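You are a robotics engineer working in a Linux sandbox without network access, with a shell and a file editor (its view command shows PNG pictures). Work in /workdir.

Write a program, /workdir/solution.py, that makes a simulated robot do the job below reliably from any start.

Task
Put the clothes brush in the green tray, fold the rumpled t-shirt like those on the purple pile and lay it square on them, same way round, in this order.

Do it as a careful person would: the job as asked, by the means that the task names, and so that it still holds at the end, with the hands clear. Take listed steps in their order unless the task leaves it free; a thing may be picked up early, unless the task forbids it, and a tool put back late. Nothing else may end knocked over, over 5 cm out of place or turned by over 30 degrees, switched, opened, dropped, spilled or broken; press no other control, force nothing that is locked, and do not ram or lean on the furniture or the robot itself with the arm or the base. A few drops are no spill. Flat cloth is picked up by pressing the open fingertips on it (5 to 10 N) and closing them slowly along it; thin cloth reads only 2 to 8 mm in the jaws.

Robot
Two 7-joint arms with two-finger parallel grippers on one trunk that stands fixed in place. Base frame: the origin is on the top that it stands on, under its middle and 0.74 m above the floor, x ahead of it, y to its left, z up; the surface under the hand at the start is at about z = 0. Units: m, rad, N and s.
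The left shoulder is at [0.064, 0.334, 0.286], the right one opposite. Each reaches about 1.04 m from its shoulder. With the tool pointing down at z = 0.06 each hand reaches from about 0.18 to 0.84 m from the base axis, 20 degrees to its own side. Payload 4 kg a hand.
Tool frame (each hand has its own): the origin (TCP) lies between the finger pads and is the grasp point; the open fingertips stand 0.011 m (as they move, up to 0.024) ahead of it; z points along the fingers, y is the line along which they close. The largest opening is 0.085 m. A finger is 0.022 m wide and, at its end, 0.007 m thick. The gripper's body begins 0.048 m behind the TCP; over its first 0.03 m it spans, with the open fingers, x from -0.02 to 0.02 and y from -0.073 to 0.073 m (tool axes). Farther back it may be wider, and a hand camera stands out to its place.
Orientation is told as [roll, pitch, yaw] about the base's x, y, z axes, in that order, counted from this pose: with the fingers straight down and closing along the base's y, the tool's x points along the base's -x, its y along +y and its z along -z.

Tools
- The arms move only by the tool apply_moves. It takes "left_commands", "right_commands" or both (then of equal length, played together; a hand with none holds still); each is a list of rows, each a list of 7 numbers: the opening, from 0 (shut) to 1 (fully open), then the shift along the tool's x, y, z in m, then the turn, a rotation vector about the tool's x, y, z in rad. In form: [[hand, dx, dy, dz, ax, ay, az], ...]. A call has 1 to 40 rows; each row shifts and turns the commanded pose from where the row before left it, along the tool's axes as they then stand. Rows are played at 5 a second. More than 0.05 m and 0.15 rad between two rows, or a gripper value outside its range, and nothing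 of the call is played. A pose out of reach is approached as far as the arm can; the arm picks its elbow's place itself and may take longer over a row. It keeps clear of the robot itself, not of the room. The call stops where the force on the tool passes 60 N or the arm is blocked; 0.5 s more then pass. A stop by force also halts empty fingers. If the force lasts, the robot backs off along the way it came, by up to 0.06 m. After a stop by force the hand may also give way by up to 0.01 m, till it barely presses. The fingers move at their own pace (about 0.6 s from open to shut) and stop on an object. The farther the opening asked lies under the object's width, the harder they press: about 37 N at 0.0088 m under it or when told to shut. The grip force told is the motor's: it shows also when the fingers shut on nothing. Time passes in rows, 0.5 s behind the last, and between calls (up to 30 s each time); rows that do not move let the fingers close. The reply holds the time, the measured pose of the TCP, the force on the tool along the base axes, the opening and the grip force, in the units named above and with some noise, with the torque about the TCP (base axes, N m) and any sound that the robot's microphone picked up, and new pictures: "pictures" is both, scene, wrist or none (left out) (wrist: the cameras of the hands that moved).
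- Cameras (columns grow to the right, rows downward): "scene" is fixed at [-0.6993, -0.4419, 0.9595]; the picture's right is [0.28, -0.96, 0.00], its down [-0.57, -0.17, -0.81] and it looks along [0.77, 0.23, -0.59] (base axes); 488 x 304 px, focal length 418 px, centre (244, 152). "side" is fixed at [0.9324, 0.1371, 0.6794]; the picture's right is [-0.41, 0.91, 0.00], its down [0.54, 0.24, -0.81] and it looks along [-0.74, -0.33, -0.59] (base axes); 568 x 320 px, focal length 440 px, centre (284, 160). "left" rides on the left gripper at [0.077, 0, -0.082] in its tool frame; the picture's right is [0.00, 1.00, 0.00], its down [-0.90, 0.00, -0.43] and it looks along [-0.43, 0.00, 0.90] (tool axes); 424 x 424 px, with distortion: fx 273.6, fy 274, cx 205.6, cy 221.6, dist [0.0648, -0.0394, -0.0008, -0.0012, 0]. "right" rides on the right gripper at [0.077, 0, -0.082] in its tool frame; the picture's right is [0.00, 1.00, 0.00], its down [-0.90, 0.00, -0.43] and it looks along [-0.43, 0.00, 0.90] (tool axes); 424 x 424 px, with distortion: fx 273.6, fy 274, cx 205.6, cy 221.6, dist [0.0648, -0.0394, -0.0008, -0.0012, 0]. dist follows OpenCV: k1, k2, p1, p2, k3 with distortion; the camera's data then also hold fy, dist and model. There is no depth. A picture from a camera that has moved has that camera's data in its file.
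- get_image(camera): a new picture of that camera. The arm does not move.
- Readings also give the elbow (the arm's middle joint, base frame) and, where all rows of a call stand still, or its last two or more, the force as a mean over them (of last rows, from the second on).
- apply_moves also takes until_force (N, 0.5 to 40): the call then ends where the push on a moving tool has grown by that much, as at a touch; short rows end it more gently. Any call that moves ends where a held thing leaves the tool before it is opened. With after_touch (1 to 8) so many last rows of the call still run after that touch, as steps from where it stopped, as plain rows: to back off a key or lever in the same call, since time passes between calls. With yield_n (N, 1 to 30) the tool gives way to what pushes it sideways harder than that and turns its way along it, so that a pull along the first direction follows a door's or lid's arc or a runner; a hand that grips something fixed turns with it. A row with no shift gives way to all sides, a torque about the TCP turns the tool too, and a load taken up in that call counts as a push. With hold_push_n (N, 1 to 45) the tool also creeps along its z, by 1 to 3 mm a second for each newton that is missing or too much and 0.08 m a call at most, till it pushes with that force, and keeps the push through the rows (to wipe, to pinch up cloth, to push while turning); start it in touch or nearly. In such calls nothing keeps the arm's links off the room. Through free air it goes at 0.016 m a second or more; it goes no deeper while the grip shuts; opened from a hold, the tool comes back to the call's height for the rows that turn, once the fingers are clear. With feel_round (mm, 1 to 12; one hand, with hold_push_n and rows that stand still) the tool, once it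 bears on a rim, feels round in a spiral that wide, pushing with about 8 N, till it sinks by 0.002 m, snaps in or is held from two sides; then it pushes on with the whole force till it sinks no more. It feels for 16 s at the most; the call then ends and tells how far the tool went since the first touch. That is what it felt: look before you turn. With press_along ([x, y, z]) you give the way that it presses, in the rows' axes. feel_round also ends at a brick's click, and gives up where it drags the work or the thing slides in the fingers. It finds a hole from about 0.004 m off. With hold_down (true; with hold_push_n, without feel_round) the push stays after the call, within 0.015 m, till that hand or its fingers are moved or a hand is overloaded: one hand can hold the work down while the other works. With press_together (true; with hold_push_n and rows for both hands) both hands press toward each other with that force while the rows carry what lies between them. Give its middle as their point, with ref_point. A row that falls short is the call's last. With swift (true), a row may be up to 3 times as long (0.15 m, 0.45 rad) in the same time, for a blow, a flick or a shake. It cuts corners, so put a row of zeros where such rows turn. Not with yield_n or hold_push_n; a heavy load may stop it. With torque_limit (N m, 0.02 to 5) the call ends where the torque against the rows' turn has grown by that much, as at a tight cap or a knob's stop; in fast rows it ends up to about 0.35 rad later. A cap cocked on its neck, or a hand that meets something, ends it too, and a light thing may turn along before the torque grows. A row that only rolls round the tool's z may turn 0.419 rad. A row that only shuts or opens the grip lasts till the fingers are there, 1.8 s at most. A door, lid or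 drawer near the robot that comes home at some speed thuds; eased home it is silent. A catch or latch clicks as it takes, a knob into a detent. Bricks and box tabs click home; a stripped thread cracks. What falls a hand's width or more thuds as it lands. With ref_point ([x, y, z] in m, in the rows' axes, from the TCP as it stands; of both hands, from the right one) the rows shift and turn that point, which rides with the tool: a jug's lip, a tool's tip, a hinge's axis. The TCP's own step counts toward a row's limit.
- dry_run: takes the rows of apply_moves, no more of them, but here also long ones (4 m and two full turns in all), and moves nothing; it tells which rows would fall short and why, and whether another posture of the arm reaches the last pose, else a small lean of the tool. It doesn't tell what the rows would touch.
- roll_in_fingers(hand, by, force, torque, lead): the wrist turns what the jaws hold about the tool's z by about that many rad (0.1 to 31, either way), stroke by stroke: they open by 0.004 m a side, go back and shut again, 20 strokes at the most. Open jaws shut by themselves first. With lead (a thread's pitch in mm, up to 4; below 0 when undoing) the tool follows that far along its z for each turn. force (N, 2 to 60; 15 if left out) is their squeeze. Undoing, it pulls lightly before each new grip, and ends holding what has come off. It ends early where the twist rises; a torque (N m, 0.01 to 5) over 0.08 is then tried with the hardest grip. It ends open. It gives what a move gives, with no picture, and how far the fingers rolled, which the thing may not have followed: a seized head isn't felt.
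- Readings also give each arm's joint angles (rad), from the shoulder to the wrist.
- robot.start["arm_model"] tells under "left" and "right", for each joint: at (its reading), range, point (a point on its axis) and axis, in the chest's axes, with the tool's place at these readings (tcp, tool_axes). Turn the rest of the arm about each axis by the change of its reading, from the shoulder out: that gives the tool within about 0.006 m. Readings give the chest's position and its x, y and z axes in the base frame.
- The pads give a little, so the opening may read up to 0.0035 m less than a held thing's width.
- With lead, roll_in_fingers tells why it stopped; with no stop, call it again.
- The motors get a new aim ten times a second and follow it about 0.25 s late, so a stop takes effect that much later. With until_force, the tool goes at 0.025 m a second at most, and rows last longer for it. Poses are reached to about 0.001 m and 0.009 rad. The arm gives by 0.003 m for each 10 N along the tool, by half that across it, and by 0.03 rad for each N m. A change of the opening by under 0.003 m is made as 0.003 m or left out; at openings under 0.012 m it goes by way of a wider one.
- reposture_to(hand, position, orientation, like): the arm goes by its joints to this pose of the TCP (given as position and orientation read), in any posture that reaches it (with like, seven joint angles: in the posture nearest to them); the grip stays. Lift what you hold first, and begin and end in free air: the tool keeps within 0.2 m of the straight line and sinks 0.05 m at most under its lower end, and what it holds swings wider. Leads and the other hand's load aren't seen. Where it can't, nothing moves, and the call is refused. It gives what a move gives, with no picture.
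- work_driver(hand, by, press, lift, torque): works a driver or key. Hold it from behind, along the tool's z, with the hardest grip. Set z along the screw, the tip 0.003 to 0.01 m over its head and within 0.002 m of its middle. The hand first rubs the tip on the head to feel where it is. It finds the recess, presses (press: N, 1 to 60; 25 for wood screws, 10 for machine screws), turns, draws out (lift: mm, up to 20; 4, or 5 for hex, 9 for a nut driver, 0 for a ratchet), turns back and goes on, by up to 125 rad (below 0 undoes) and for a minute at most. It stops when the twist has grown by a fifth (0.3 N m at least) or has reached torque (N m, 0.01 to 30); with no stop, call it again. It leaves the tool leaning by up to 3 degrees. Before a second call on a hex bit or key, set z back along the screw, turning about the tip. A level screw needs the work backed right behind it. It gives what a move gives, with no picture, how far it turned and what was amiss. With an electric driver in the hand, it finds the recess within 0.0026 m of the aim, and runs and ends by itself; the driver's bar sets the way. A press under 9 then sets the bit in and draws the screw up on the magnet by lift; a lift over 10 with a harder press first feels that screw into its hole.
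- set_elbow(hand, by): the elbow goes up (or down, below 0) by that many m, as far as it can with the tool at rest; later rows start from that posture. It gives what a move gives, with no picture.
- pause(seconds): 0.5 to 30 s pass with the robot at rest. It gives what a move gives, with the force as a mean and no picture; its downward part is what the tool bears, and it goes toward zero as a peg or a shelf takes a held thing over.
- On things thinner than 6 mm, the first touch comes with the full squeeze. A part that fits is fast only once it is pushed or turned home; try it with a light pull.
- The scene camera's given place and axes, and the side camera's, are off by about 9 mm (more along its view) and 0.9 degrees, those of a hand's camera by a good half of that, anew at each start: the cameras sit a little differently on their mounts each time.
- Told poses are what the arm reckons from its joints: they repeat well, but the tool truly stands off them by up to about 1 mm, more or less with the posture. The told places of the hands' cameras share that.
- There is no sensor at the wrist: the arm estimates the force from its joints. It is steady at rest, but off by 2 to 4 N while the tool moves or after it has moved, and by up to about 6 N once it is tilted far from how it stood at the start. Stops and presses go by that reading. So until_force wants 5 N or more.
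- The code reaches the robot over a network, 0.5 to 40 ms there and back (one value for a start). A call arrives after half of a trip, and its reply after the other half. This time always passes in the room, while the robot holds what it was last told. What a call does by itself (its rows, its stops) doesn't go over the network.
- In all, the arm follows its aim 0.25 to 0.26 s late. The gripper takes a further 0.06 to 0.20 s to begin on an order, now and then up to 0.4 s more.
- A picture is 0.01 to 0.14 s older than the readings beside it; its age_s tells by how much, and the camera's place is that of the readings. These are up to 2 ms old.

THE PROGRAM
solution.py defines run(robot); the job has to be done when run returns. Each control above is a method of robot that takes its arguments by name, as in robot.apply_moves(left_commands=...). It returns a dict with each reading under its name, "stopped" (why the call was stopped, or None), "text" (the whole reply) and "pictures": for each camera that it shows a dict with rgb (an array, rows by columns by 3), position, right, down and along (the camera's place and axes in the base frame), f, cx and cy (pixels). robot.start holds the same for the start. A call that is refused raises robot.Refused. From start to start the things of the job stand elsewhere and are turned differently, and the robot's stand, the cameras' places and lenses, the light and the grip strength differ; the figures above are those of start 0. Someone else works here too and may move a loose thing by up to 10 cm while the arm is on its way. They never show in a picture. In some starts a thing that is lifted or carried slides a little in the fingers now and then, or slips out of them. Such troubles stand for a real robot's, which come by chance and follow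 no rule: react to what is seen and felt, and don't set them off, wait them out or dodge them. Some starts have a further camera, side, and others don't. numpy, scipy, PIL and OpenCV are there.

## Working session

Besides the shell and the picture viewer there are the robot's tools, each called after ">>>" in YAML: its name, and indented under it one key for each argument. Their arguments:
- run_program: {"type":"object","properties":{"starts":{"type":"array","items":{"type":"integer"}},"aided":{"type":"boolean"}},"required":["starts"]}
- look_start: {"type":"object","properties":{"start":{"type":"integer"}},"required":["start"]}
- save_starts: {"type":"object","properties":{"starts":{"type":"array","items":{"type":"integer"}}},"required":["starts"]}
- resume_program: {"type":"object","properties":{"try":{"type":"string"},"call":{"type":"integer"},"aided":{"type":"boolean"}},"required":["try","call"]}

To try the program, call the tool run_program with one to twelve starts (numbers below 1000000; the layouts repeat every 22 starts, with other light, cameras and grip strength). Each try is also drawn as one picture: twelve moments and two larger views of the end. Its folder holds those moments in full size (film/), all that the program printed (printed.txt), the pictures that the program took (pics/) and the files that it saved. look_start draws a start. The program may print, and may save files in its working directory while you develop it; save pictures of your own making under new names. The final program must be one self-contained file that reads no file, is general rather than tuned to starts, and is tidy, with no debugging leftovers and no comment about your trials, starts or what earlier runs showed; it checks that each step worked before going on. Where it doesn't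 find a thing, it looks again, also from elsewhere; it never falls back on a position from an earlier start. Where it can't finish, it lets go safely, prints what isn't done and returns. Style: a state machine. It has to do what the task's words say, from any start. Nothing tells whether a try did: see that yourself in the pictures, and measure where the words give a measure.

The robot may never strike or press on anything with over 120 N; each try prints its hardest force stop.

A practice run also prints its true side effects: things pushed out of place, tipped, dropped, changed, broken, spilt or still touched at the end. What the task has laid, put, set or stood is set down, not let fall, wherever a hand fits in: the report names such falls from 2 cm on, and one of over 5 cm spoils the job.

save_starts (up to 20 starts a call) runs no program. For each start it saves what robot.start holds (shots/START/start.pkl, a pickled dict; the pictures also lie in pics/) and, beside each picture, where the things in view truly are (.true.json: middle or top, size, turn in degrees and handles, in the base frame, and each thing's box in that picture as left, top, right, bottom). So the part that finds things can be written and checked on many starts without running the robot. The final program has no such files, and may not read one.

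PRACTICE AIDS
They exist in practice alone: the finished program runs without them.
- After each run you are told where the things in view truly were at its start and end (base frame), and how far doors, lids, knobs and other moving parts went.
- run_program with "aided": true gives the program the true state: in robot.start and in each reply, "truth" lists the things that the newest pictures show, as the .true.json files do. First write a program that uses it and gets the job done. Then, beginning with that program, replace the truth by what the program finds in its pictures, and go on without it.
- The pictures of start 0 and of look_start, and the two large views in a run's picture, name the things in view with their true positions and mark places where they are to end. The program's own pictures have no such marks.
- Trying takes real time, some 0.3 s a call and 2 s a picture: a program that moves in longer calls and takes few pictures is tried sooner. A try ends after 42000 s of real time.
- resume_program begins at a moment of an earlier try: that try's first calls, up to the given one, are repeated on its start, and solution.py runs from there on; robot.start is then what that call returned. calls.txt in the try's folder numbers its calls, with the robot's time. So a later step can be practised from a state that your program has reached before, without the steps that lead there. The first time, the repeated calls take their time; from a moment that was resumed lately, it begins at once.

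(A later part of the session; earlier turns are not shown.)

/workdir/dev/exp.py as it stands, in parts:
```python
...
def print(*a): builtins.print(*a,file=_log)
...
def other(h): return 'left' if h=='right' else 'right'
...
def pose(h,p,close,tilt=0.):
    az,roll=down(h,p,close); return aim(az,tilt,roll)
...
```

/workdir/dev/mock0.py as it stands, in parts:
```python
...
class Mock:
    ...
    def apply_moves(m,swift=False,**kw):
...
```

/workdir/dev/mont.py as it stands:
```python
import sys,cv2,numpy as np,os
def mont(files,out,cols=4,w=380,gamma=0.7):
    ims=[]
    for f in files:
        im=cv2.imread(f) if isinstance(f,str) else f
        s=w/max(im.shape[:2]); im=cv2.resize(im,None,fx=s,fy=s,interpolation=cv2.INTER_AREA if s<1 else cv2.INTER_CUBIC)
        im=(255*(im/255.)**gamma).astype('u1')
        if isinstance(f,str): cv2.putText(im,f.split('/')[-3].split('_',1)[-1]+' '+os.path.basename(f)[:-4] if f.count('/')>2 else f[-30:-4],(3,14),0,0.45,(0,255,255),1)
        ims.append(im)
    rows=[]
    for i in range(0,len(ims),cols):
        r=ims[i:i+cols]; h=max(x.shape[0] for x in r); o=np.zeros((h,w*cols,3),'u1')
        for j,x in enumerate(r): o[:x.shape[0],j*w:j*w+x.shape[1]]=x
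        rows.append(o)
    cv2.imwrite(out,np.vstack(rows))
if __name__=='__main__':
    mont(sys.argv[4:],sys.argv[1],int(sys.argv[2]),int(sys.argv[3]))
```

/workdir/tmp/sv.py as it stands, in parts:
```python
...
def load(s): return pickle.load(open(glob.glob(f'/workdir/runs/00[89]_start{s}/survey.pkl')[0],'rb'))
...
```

```bash
cd /workdir && for s in 10 16 18 20 22 32 38; do head -1 runs/007_start$s/log.txt; grep -E '^[0-9]+ (left|right)' runs/007_start$s/log.txt | awk '{print}' | grep -E ' 0\.02[0-9]?\s*\] ->' | sed -E 's/\[[^]]*\] -> \[[^,]*,[^,]*,([^]]*)\] \[[^]]*\]/z\1/; s/None t [0-9.]+//' | head -6; done; sed -n 70,200p runs/007_start0/log.txt | grep -E 'snap|look' | tail -3
```

```text
mode 1
11 right z 0.0245 F [-4.1, 0.4, 7.6] w 0.0432  sim 1.0 real 16.2
12 right z 0.0267 F [-4.1, 1.5, 15.0] w 0.0075  sim 6.5 real 157.4
20 left z 0.0222 F [-2.4, -0.4, 5.7] w 0.0429  sim 1.0 real 18.2
20 right z 0.0234 F [2.6, 1.8, 6.6] w 0.0424  sim 1.0 real 18.2
21 left z 0.0242 F [-2.7, -0.9, 5.7] w 0.0039  sim 2.8 real 57.2
21 right z 0.0253 F [0.0, 1.6, 7.7] w 0.0031  sim 2.8 real 57.2
mode 2
11 right z 0.027 F [-1.2, -2.1, 10.9] w 0.0429  sim 1.0 real 19.7
12 right z 0.0285 F [-2.5, -3.4, 18.4] w 0.0042  sim 1.7 real 42.3
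20 left z 0.0251 F [-0.6, 2.2, 3.9] w 0.0433  sim 0.9 real 14.1
20 right z 0.0243 F [1.1, -0.9, 1.2] w 0.0429  sim 0.9 real 14.1
21 left z 0.0268 F [-0.6, 2.2, 5.9] w 0.0034  sim 7.7 real 152.0
21 right z 0.0265 F [0.0, -1.2, 1.8] w 0.0049  sim 7.7 real 152.0
mode 3
11 right z 0.0252 F [0.1, 0.6, 3.3] w 0.0428  sim 0.9 real 18.5
12 right z 0.0273 F [1.1, -1.3, 3.9] w 0.0072  sim 6.9 real 167.1
20 left z 0.0259 F [-0.5, 1.5, 2.6] w 0.0428  sim 0.9 real 18.3
20 right z 0.024 F [0.6, 0.0, 1.0] w 0.0424  sim 0.9 real 18.3
21 left z 0.0276 F [-1.3, -0.3, 5.5] w 0.0076  sim 8.1 real 203.0
21 right z 0.025 F [0.6, 0.2, 1.1] w 0.0025  sim 8.1 real 203.0
mode 0
10 right z 0.026 F [-0.5, -1.0, -0.4] w 0.0429  sim 1.9 real 23.7
11 right z 0.0235 F [0.6, -2.2, 7.4] w 0.0433  sim 1.3 real 28.6
12 right z 0.026 F [-1.5, -1.1, 6.0] w 0.0074  sim 7.6 real 181.6
19 left z 0.0253 F [1.2, -0.2, -0.6] w 0.0425  sim 1.9 real 24.6
19 right z 0.0294 F [0.6, -0.8, 0.1] w 0.0429  sim 1.9 real 24.6
20 left z 0.0235 F [0.1, 1.0, 7.5] w 0.0429  sim 1.3 real 30.6
mode 1
11 right z 0.0263 F [-0.9, -0.1, 8.6] w 0.0432  sim 0.9 real 19.9
12 right z 0.0286 F [0.6, -0.3, 16.8] w 0.0088  sim 2.0 real 50.3
20 left z 0.0254 F [-2.6, 1.3, 8.5] w 0.0432  sim 1.0 real 18.0
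20 right z 0.0241 F [-1.5, 0.1, 7.4] w 0.0432  sim 1.0 real 18.0
21 left z 0.0276 F [-4.6, -0.1, 14.5] w 0.0075  sim 7.1 real 186.7
21 right z 0.0265 F [-2.7, -0.2, 9.1] w 0.0048  sim 7.1 real 186.7
mode 2
11 right z 0.025 F [-0.5, -1.7, 5.3] w 0.0433  sim 0.9 real 16.9
12 right z 0.0266 F [-1.5, -0.9, 6.1] w 0.0032  sim 2.5 real 56.8
20 left z 0.025 F [-1.9, -0.2, 5.2] w 0.0428  sim 0.9 real 18.4
20 right z 0.0235 F [0.5, 0.7, 3.4] w 0.0424  sim 0.9 real 18.4
21 left z 0.0268 F [-3.1, 0.3, 5.9] w 0.0032  sim 2.8 real 62.0
21 right z 0.0255 F [0.3, 0.8, 3.5] w 0.004  sim 2.8 real 62.0
mode 3
11 right z 0.0253 F [-0.6, -0.4, 1.9] w 0.0428  sim 0.9 real 18.6
12 right z 0.0264 F [-1.6, 0.1, 3.1] w 0.0036  sim 2.7 real 59.2
20 left z 0.0242 F [-0.6, 0.3, 0.7] w 0.0423  sim 0.9 real 16.3
20 right z 0.0251 F [-1.6, 0.7, 1.6] w 0.0428  sim 0.9 real 16.3
21 left z 0.0264 F [0.7, 0.1, -0.1] w 0.0036  sim 11.8 real 231.3
21 right z 0.0267 F [-2.6, 1.4, 0.2] w 0.0036  sim 11.8 real 231.3
snap side real 0.9 {'centre': [0.515, 0.15, 0.27], 'own_corners': [[0.474, 0.108, 0.032], [0.481, 0.167, 0.197], [0.51, 0.178, 0.538], [0.497, 0.185, 0.074]], 'lies_open': 0.09, 'neck': [0.584, 0.143, 0.309]}
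snap left real 0.7 {'centre': [0.447, 0.146, 0.023], 'own_corners': [[0.402, 0.119, 0.002], [0.358, 0.145, 0.059], [0.712, 0.178, 0.023], [0.32, 0.188, 0.01]], 'lies_open': 0.3, 'neck': [0.485, 0.164, 0.002]}
look 4 area 0.0298
```

```bash
cd /workdir && python3 - <<'E'
import sys; sys.path.insert(0,'dev')
from mont import mont
import cv2
ims=[cv2.imread(f'runs/007_start{s}/o_0{k}.png')[20:240,60:400] for s,k in((18,3),(40,3),(22,3),(38,3),(0,1),(0,2))]
mont(ims,'tmp/a.png',3,510,0.6)
E
```

```text
(no output)
```

View /workdir/tmp/a.png

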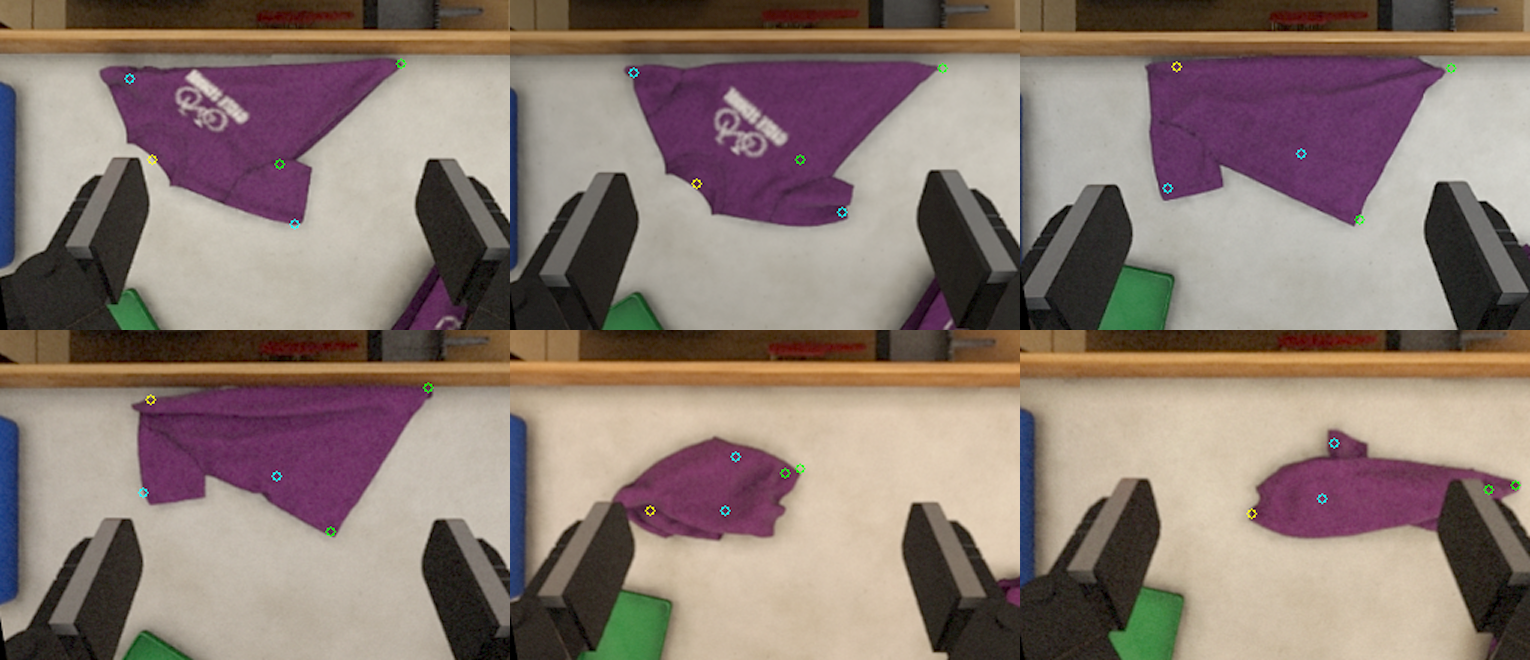

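```bash
cd /workdir && cat > dev/src/10_geometry.py <<'E'
"""Put the clothes brush in the green tray, then fold the t-shirt and lay it on its pile.

Points and directions on the table are complex numbers, x + iy in the base frame.
The job itself is the state machine `Job` at the end of this file.
"""
from dataclasses import dataclass, replace

import cv2
import numpy as np
from scipy import ndimage
from scipy.spatial.transform import Rotation


class Setback(Exception):
    """A step did not work out; the job lets go, looks again and carries on."""


# ----------------------------------------------------------------------------- plane geometry

CELL = 0.004
CORNER = -0.5 - 1.1j
GRID = CORNER + CELL * (np.arange(400)[:, None] + 1j * np.arange(550))


def unit(z):
    return z / np.maximum(np.abs(z), 1e-9)


def dot(a, b):
    return (np.conj(a) * b).real


def cross(a, b):
    """Positive where b points to the left of a."""
    return (np.conj(a) * b).imag


def mirror(z, point, along):
    return point + along ** 2 * np.conj(z - point)


def off_segment(z, a, b):
    share = np.clip(dot(b - a, z - a) / np.maximum(np.abs(b - a) ** 2, 1e-9), 0, 1)
    return np.abs(z - a - share * (b - a))


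def ramp(value, good, bad):
    """A cost that is 0 up to `good` and passes 1 at `bad`."""
    return np.clip((value - good) / (bad - good), 0, None) ** 2


def xyz(z, height):
    return np.stack(np.broadcast_arrays(np.real(z), np.imag(z), height), -1)


def flat(position):
    return position[..., 0] + 1j * position[..., 1]


def cell(z):
    index = (np.asarray(z) - CORNER) / CELL + (0.5 + 0.5j)
    return (np.clip(index.real, 0, GRID.shape[0] - 1).astype(int),
            np.clip(index.imag, 0, GRID.shape[1] - 1).astype(int))


def at(field, z):
    return field[cell(z)]


def outside(mask):
    """Signed distance to the mask's edge, negative within it."""
    def depth(region):
        steps = cv2.distanceTransform(region.astype(np.uint8), cv2.DIST_L2, cv2.DIST_MASK_PRECISE)
        return np.clip(steps - 0.5, 0, 500) * CELL
    return depth(~mask) - depth(mask)


def drawn(polygon):
    """The cells whose centres lie in the polygon."""
    index = (polygon - CORNER) / CELL
    low = np.maximum(np.floor([index.real.min(), index.imag.min()]), 0).astype(int)
    high = np.maximum(np.ceil([index.real.max(), index.imag.max()]) + 1, 0).astype(int)
    window = slice(low[0], high[0]), slice(low[1], high[1])
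    spokes = polygon[:, None, None] - GRID[window]
    mask = np.zeros(GRID.shape, bool)
    mask[window] = np.abs(np.angle(np.roll(spokes, -1, 0) * np.conj(spokes)).sum(0)) > np.pi
    return mask


def opened(mask, radius):
    return outside(outside(mask) < -radius) < radius


def closed(mask, radius):
    return ~opened(~mask, radius)


def area(mask):
    return mask.sum() * CELL ** 2


def patches(mask, least):
    """The connected parts of a mask that have at least this area, largest first."""
    labels, _ = ndimage.label(mask)
    sizes = np.bincount(labels.ravel())[1:] * CELL ** 2
    return [labels == k + 1 for k in np.argsort(-sizes) if sizes[k] >= least]


def border(mask):
    contours, _ = cv2.findContours(mask.astype(np.uint8), cv2.RETR_EXTERNAL, cv2.CHAIN_APPROX_NONE)
    contour = max(contours, key=len)[:, 0]
    return GRID[contour[:, 1], contour[:, 0]]


def hull(points):
    """The convex hull, anticlockwise."""
    return points[cv2.convexHull(np.float32(xyz(points, 0)[:, :2]), returnPoints=False)[:, 0]]


def spaced(polygon, count):
    """So many points, evenly spread round a closed polygon."""
    ring = np.append(polygon, polygon[0])
    way = np.append(0, np.cumsum(np.abs(np.diff(ring))))
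    return np.interp(np.arange(count) * way[-1] / count, way, ring)


@dataclass
class Box:
    """A rectangle on the table; `along` is the unit direction of its length."""
    centre: complex
    along: complex
    length: float
    width: float

    @classmethod
    def around(cls, mask):
        centre, size, degrees = cv2.minAreaRect(np.float32(xyz(GRID[mask], 0)[:, :2]))
        along = np.exp(1j * np.radians(degrees + (0 if size[0] > size[1] else 90)))
        return cls(complex(*centre), along, max(size) + CELL / 2, min(size) + CELL / 2)

    def corners(self, margin=0.0):
        ends, sides = np.array([1, 1, -1, -1]), np.array([-1j, 1j, 1j, -1j])
        return self.centre + self.along * (ends * (self.length / 2 + margin) + sides * (self.width / 2 + margin))

    def mask(self, margin=0.0):
        return drawn(self.corners(margin))


def minimise(cost, guesses, spread, keep=6, rounds=16, trials=48):
    """Refine the best guesses (rows of parameters) by a shrinking random search."""
    rng = np.random.default_rng(0)
    best = guesses[np.argsort(cost(guesses))[:keep]]
    for scale in np.geomspace(1, 0.06, rounds):
        steps = rng.normal(size=(len(best), trials, len(spread))) * scale * np.asarray(spread)
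        steps[:, 0] = 0
        tried = best[:, None] + steps
        costs = cost(tried.reshape(-1, len(spread))).reshape(len(best), trials)
        best = tried[np.arange(len(best)), costs.argmin(1)]
    costs = costs.min(1)
    return best[costs.argmin()], costs.min()


E
cat > dev/src/20_arms.py <<'E'
# ----------------------------------------------------------------------------- the arms

HANDS = ("left", "right")
OTHER = {"left": "right", "right": "left"}
BASE = {"left": 0.06 + 0.33j, "right": 0.06 - 0.33j}
JOINT_SIGNS = {"left": np.array([-1, 1, 1, 1, 1, 1, 1]), "right": np.array([1, 1, -1, 1, -1, 1, -1])}
SHOULDER_HEIGHT, UPPER_ARM, FOREARM, WRIST_TO_TCP = 0.2857, 0.4208, 0.3143, 0.3095
FULL_OPENING = 0.085
CAMERA_IN_TOOL = np.array([0.077, 0, -0.082])
CAMERA_PITCH = 0.446
HALF_TURN = np.diag([-1.0, -1, 1])
POINTING_DOWN = np.diag([-1.0, 1, -1])
# Balls that cover the wrist, the gripper and its camera (tool frame), and the mast: x, y, z, radius.
HAND_BALLS = np.array([[0, 0, -0.24, 0.048], [0, 0, -0.17, 0.048], [0, 0, -0.11, 0.045],
                       [0, 0.04, -0.06, 0.03], [0, -0.04, -0.06, 0.03], [0.075, 0, -0.098, 0.033],
                       [0, 0.025, 0.005, 0.014], [0, -0.025, 0.005, 0.014]])
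MAST_BALLS = np.linspace([0, 0, 0.02, 0.052], [-0.15, 0, 0.9, 0.035], 14)


def turn_about(axis, angle):
    """Rotation matrices about x (0), y (1) or z (2)."""
    matrix = np.zeros(np.shape(angle) + (3, 3))
    i, j = (axis + 1) % 3, (axis + 2) % 3
    matrix[..., axis, axis] = 1
    matrix[..., i, i] = matrix[..., j, j] = np.cos(angle)
    matrix[..., j, i] = np.sin(angle)
    matrix[..., i, j] = -np.sin(angle)
    return matrix


def tool_axes(yaw, lean=0j):
    """Fingers down with the camera towards `yaw`, then tipped towards `lean` by its length."""
    towards = np.angle(lean)
    return (turn_about(2, towards) @ turn_about(1, -np.abs(lean)) @ turn_about(2, yaw - towards)
            @ HALF_TURN @ POINTING_DOWN)


def angles_between(axes, other_axes):
    return np.arccos(np.clip(((axes * other_axes).sum((-1, -2)) - 1) / 2, -1, 1))


def forward(hand, joints):
    """Elbow, wrist, TCP and tool axes at these joint angles."""
    q = np.moveaxis(joints, -1, 0)
    axes = turn_about(2, q[0]) @ turn_about(1, q[1])
    elbow = xyz(BASE[hand], SHOULDER_HEIGHT) + UPPER_ARM * axes[..., 2]
    axes = axes @ turn_about(2, q[2]) @ turn_about(1, q[3])
    wrist = elbow + FOREARM * axes[..., 2]
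    axes = axes @ turn_about(2, q[4]) @ turn_about(1, q[5]) @ turn_about(2, q[6]) @ HALF_TURN
    return elbow, wrist, wrist + WRIST_TO_TCP * axes[..., 2], axes


def posture(hand, position, axes):
    """Joint angles for a pose with the elbow up, and their strain: over 1 is out of reach."""
    wrist = position - WRIST_TO_TCP * axes[..., 2] - xyz(BASE[hand], SHOULDER_HEIGHT)
    reach = np.linalg.norm(wrist, axis=-1)
    swing = np.angle(flat(wrist))
    bend = np.arccos(np.clip((reach ** 2 - UPPER_ARM ** 2 - FOREARM ** 2) / (2 * UPPER_ARM * FOREARM), -1, 1))
    lift = (np.arctan2(np.abs(flat(wrist)), wrist[..., 2])
            - np.arctan2(FOREARM * np.sin(bend), UPPER_ARM + FOREARM * np.cos(bend)))
    rest = turn_about(1, -lift - bend) @ turn_about(2, -swing) @ axes @ HALF_TURN
    twist = np.arctan2(rest[..., 1, 2], rest[..., 0, 2])
    nod = np.arccos(np.clip(rest[..., 2, 2], -1, 1))
    roll = np.arctan2(rest[..., 2, 1], -rest[..., 2, 0])
    strain = (ramp(reach, 0.70, 0.729) + ramp(reach, 0.29, 0.255) + ramp(np.abs(flat(wrist)), 0.1, 0.04)
              + ramp(np.abs(swing), 1.9, 2.6) + ramp(np.abs(twist), 1.0, 2.0) + ramp(nod, 1.78, 1.98)
              + ramp(nod, 0.45, 0.15) + ramp(np.abs(roll), 1.9, 2.7))
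    return np.stack([swing, lift, 0 * swing, bend, twist, nod, roll], -1), strain


def lean_table():
    """The outward lean of the tool that an arm needs, by distance and height in centimetres."""
    distance, height, lean = np.meshgrid(np.arange(56) / 50, np.arange(41) / 50, np.linspace(-0.9, 1.5, 41),
                                         indexing="ij")
    _, strain = posture("left", xyz(BASE["left"] + distance, height), tool_axes(0.0, lean + 0j))
    best = lean[0, 0][(lean ** 2 + 2 * strain).argmin(-1)]
    return ndimage.gaussian_filter(best, 0.8, mode="nearest")


LEAN_TABLE = lean_table()


def easy_lean(hand, point, height):
    outward = point - BASE[hand]
    return unit(outward) * ndimage.map_coordinates(LEAN_TABLE, [np.abs(outward) * 50, height * 50], order=1,
                                                   mode="nearest")


def body(hand, joints, slack=0.0):
    """Balls that cover an arm. `slack` allows for the elbow, whose place the arm picks itself."""
    elbow, wrist, tcp, axes = forward(hand, joints)
    shoulder = xyz(BASE[hand], SHOULDER_HEIGHT) + 0 * elbow
    play = slack * np.sin(joints[..., 3] / 2)
    links = [(shoulder * [1, 1, share], 0.05) for share in (0.1, 0.4, 0.7, 1)]
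    links += [(shoulder + share * (elbow - shoulder), 0.052 + share * play) for share in (0.2, 0.4, 0.6, 0.8, 1)]
    links += [(wrist + share * (elbow - wrist), 0.05 + share * play) for share in (0.75, 0.5, 0.25, 0)]
    links += [(tcp + axes @ ball[:3], ball[3]) for ball in HAND_BALLS]
    return np.stack([np.concatenate([centre, (radius + 0 * play)[..., None]], -1) for centre, radius in links], -2)


def gap_between(balls, other_balls):
    a, b = balls[..., :, None, :], other_balls[..., None, :, :]
    return (np.linalg.norm(a[..., :3] - b[..., :3], axis=-1) - a[..., 3] - b[..., 3]).min((-1, -2))


def parked(hand):
    """A pose above the arm's own base, off to its side."""
    outward = np.exp(1j * np.sign(BASE[hand].imag))
    return xyz(BASE[hand] + 0.3 * outward, 0.46), tool_axes(np.angle(outward), 0.35 * outward)


class Arms:
    """Plays paths of absolute poses, and keeps the arms off each other and off the site."""

    ELBOW_SLACK = 0.06

    def __init__(self, robot, site):
        self.robot, self.site, self.reply = robot, site, robot.start
        self.pose = {hand: self.measured(hand) for hand in HANDS}
        self.opening = {hand: self.width(hand) for hand in HANDS}

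    def measured(self, hand):
        axes = Rotation.from_euler("xyz", self.reply[hand + "_orientation"]).as_matrix() @ POINTING_DOWN
        return np.array(self.reply[hand + "_position"]), axes

    def joints(self, hand):
        return np.array(self.reply[hand + "_joint angles"]) * JOINT_SIGNS[hand]

    def width(self, hand):
        return self.reply[hand + "_grip_width"]

    def force(self, hand):
        return np.array(self.reply[hand + "_ft_force"])

    def play(self, paths, opening=None, **options):
        """Follow {hand: (positions, axes)}; `opening` is one width or one per row. Tells why it stopped."""
        count = len(next(iter(paths.values()))[0])
        for first in range(0, count, 40):
            commands = {}
            for hand, (positions, axes) in paths.items():
                widths = np.broadcast_to(self.opening[hand] if opening is None else opening, count)
                rows = commands[hand + "_commands"] = []
                for k in range(first, min(first + 40, count)):
                    position, frame = self.pose[hand]
                    rows.append([min(float(widths[k]) / FULL_OPENING, 1.0),
                                 *(frame.T @ (positions[k] - position)).tolist(),
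                                 *Rotation.from_matrix(frame.T @ axes[k]).as_rotvec().tolist()])
                    self.pose[hand], self.opening[hand] = (positions[k], axes[k]), widths[k]
            missed = self.send(commands, options)
            if self.reply["stopped"]:
                return self.reply["stopped"]
            if missed > 0.025:
                return "a pose was out of reach"
        return None

    def send(self, commands, options):
        """Make one call, and return how far the hands ended from their aims."""
        try:
            self.reply = self.robot.apply_moves(**commands, **options)
        except self.robot.Refused as refusal:
            self.pose = {hand: self.measured(hand) for hand in HANDS}
            raise Setback(f"a move was refused ({refusal})") from refusal
        worst = 0.0
        for hand in HANDS:
            position, axes = self.measured(hand)
            missed = np.linalg.norm(position - self.pose[hand][0])
            if missed > 0.008 or angles_between(axes, self.pose[hand][1]) > 0.04 or self.reply["stopped"]:
                self.pose[hand] = position, axes
            worst = max(worst, missed)
        return worst

    def follow(self, paths, opening=None, **options):
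        """Like play, but a stop is a setback."""
        stopped = self.play(paths, opening, **options)
        if stopped:
            raise Setback(stopped)

    def straight(self, shifts, step=0.04, rows=1):
        """Paths that shift the hands by {hand: vector} without turning them."""
        rows = int(max([rows] + [np.ceil(np.linalg.norm(shift) / step) for shift in shifts.values()]))
        return {hand: (self.pose[hand][0] + np.arange(1, rows + 1)[:, None] / rows * np.asarray(shift),
                       [self.pose[hand][1]] * rows) for hand, shift in shifts.items()}

    def gaps(self, joint_paths):
        """The least room, at each moment, between the arms and between them and the site."""
        moving = {hand: body(hand, joints, self.ELBOW_SLACK) for hand, joints in joint_paths.items()}
        bodies = [moving[hand] if hand in moving else body(hand, self.joints(hand)) for hand in HANDS]
        return gap_between(*bodies), np.min([self.site.gap(balls) for balls in moving.values()], 0)

    def travel(self, goals, opening=None):
        """Go through free air to {hand: (position, axes)}, by way of the parking poses if need be."""
        ends = {hand: posture(hand, *goals[hand])[0] for hand in goals}
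        now = {hand: posture(hand, *self.pose[hand])[0] for hand in HANDS}
        for hand in HANDS:
            now[hand][6] += 2 * np.pi * np.round((self.joints(hand)[6] - now[hand][6]) / (2 * np.pi))
        rests = {hand: posture(hand, *parked(hand))[0] for hand in HANDS}
        plans = [[ends]] + [[{first: ends.get(first, now[first])}, ends] for first in HANDS]
        plans += [[{first: rests[first]}, {OTHER[first]: ends.get(OTHER[first], rests[OTHER[first]])}, ends]
                  for first in HANDS]
        plans += [[{first: rests[first]}, rests, ends] for first in HANDS]
        scored = [(self.room_on_the_way(now, plan), plan) for plan in plans]
        room, plan = max(scored, key=lambda entry: min(entry[0], 0.03) - 0.002 * len(entry[1]))
        if room < 0:
            raise Setback("there is no free way for the arms")
        for leg in plan:
            self.swing(now, leg, opening)
            now.update(leg)

    def room_on_the_way(self, joints, plan):
        room = np.inf
        for leg in plan:
            after = {**joints, **leg}
            paths = {hand: np.linspace(joints[hand], after[hand], 16) for hand in HANDS}
            heights = np.min([forward(hand, paths[hand])[2][:, 2] for hand in HANDS], 0)
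            gaps = np.min([*self.gaps(paths), heights - 0.07], 0)
            room = min(room, gaps[1:].min() - min(gaps[0] - 0.005, 0))
            joints = after
        return room

    def swing(self, start, end, opening):
        """Move the joints evenly from one posture to the other."""
        end = {hand: joints for hand, joints in end.items() if np.abs(joints - start[hand]).max() > 0.01}
        if not end:
            return
        rows = 2
        for hand in end:
            _, _, positions, axes = forward(hand, np.linspace(start[hand], end[hand], 21))
            rows = max(rows, 20 * np.linalg.norm(np.diff(positions, axis=0), axis=1).max() / 0.11,
                       20 * angles_between(axes[1:], axes[:-1]).max() / 0.38,
                       np.abs(end[hand] - start[hand])[:6].max() / 0.24)
        paths = {hand: forward(hand, np.linspace(start[hand], end[hand], int(np.ceil(rows)) + 1)[1:])[2:]
                 for hand in end}
        self.follow(paths, opening, swift=True)


E
cat > tmp/t_kin.py <<'E'
import glob
for f in sorted(glob.glob('/workdir/dev/src/[12]*.py')): exec(open(f).read())
import pickle
np.set_printoptions(precision=2,suppress=True,linewidth=200)
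for s in range(0,22,3):
    st=pickle.load(open(f'/workdir/shots/{s}/start.pkl','rb'))
    class R: start=st
    a=Arms(R,None)
    for h in HANDS:
        e,w,p,ax=forward(h,a.joints(h)); q,c=posture(h,*a.pose[h]); p2,ax2=forward(h,q)[2:]
        print(s,h,np.abs(p-a.pose[h][0]).max().round(3),angles_between(ax,a.pose[h][1]).round(3),q,c.round(2),a.joints(h)[6],np.abs(p2-a.pose[h][0]).max().round(5),angles_between(ax2,a.pose[h][1]).round(4))
    print('gap',gap_between(*[body(h,a.joints(h)) for h in HANDS]))
print(LEAN_TABLE[4:52:3,1:38:3])
print(posture('left',*parked('left')))
E
python3 tmp/t_kin.py
```

```text
0 left 0.003 0.002 [-0.75  0.59 -0.    0.86 -0.    1.69  2.39] 0.37 2.435 0.0 0.0
0 right 0.007 0.003 [-0.5   0.11 -0.    1.59  0.    1.43  2.64] 0.87 2.566 0.0 0.0
gap 0.33052875000549975
3 left 0.001 0.001 [-0.74  0.58 -0.    0.88  0.    1.68  2.4 ] 0.39 2.416 0.0 0.0
3 right 0.008 0.002 [-0.44  0.35 -0.    1.57  0.    1.22  2.71] 1.01 2.442 0.0 0.0
gap 0.2698486103534984
6 left 0.004 0.001 [-0.82  0.67 -0.    1.01 -0.    1.47  2.32] 0.28 2.166 0.0 0.0
6 right 0.003 0.002 [-0.66  0.41 -0.    1.45  0.    1.28  2.48] 0.53 2.377 0.0 0.0
gap 0.297379328031031
9 left 0.008 0.002 [ 0.29  0.29  0.    1.38  0.    1.47 -2.85] 1.41 -2.648 0.0 0.0
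9 right 0.001 0.002 [ 0.83  0.38  0.    1.26 -0.    1.51 -2.31] 0.26 -2.314 0.0 0.0
gap 0.242147784321615
12 left 0.001 0.002 [-0.74  0.57 -0.    0.89  0.    1.68  2.4 ] 0.39 2.409 0.0 0.0
12 right 0.005 0.002 [-0.59  0.08 -0.    1.63 -0.    1.44  2.54] 0.64 2.498 0.0 0.0
gap 0.34930690068690046
15 left 0.008 0.002 [ 0.3   0.14  0.    1.61  0.    1.39 -2.85] 1.4 -2.721 0.0 0.0
15 right 0.001 0.003 [ 0.82  0.36  0.    1.29 -0.    1.49 -2.32] 0.28 -2.342 0.0 0.0
gap 0.28711921675893615
18 left 0.002 0.002 [-0.6   0.7  -0.    0.85  0.    1.59  2.54] 0.64 2.494 0.0 0.0
18 right 0.003 0.001 [-0.69  0.34 -0.    1.48  0.    1.32  2.45] 0.48 2.375 0.0 0.0
gap 0.4255862397004499
21 left 0.006 0.002 [ 0.51  0.45  0.    1.37  0.    1.32 -2.63] 0.84 -2.393 0.0 0.0
21 right 0.001 0.002 [ 0.86  0.41  0.    1.23 -0.    1.5  -2.28] 0.23 -2.292 0.0 0.0
gap 0.24409904800529192
[[-0.73 -0.73 -0.66 -0.44 -0.09 -0.06 -0.06 -0.    0.07  0.16  0.24  0.24 -0.12]
 [-0.52 -0.48 -0.37 -0.17 -0.   -0.   -0.    0.06  0.19  0.28  0.39  0.43  0.45]
 [-0.32 -0.25 -0.14 -0.02 -0.   -0.    0.    0.02  0.19  0.35  0.46  0.59  0.66]
 [-0.22 -0.08 -0.01 -0.   -0.   -0.   -0.    0.01  0.14  0.34  0.48  0.62  0.76]
 [-0.13 -0.01 -0.   -0.   -0.   -0.   -0.    0.    0.12  0.3   0.48  0.62  0.78]
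 [-0.05 -0.   -0.   -0.   -0.   -0.   -0.    0.01  0.13  0.3   0.47  0.6   0.78]
 [-0.   -0.   -0.   -0.   -0.   -0.    0.    0.02  0.18  0.31  0.48  0.62  0.83]
 [-0.   -0.   -0.   -0.   -0.   -0.    0.    0.08  0.22  0.36  0.53  0.71  0.89]
 [-0.   -0.   -0.   -0.    0.    0.    0.03  0.16  0.3   0.46  0.62  0.79  0.97]
 [-0.   -0.    0.    0.    0.01  0.06  0.17  0.3   0.43  0.59  0.74  0.9   1.07]
 [ 0.01  0.02  0.03  0.08  0.14  0.23  0.34  0.46  0.58  0.72  0.86  1.01  1.16]
 [ 0.18  0.18  0.2   0.26  0.32  0.41  0.49  0.6   0.72  0.84  0.98  1.14  1.28]
 [ 0.36  0.36  0.41  0.44  0.5   0.59  0.67  0.77  0.88  1.    1.14  1.27  1.43]
 [ 0.55  0.56  0.6   0.64  0.68  0.77  0.84  0.95  1.04  1.16  1.3   1.43  1.5 ]
 [ 0.78  0.78  0.8   0.84  0.9   0.96  1.03  1.13  1.24  1.34  1.46  1.5   1.5 ]
 [ 0.98  0.98  1.02  1.04  1.1   1.16  1.24  1.31  1.42  1.49  1.5   1.5   1.5 ]]
(array([ 1.  , -0.28,  0.  ,  1.65, -0.  ,  1.41,  0.  ]), np.float64(0.0))
```

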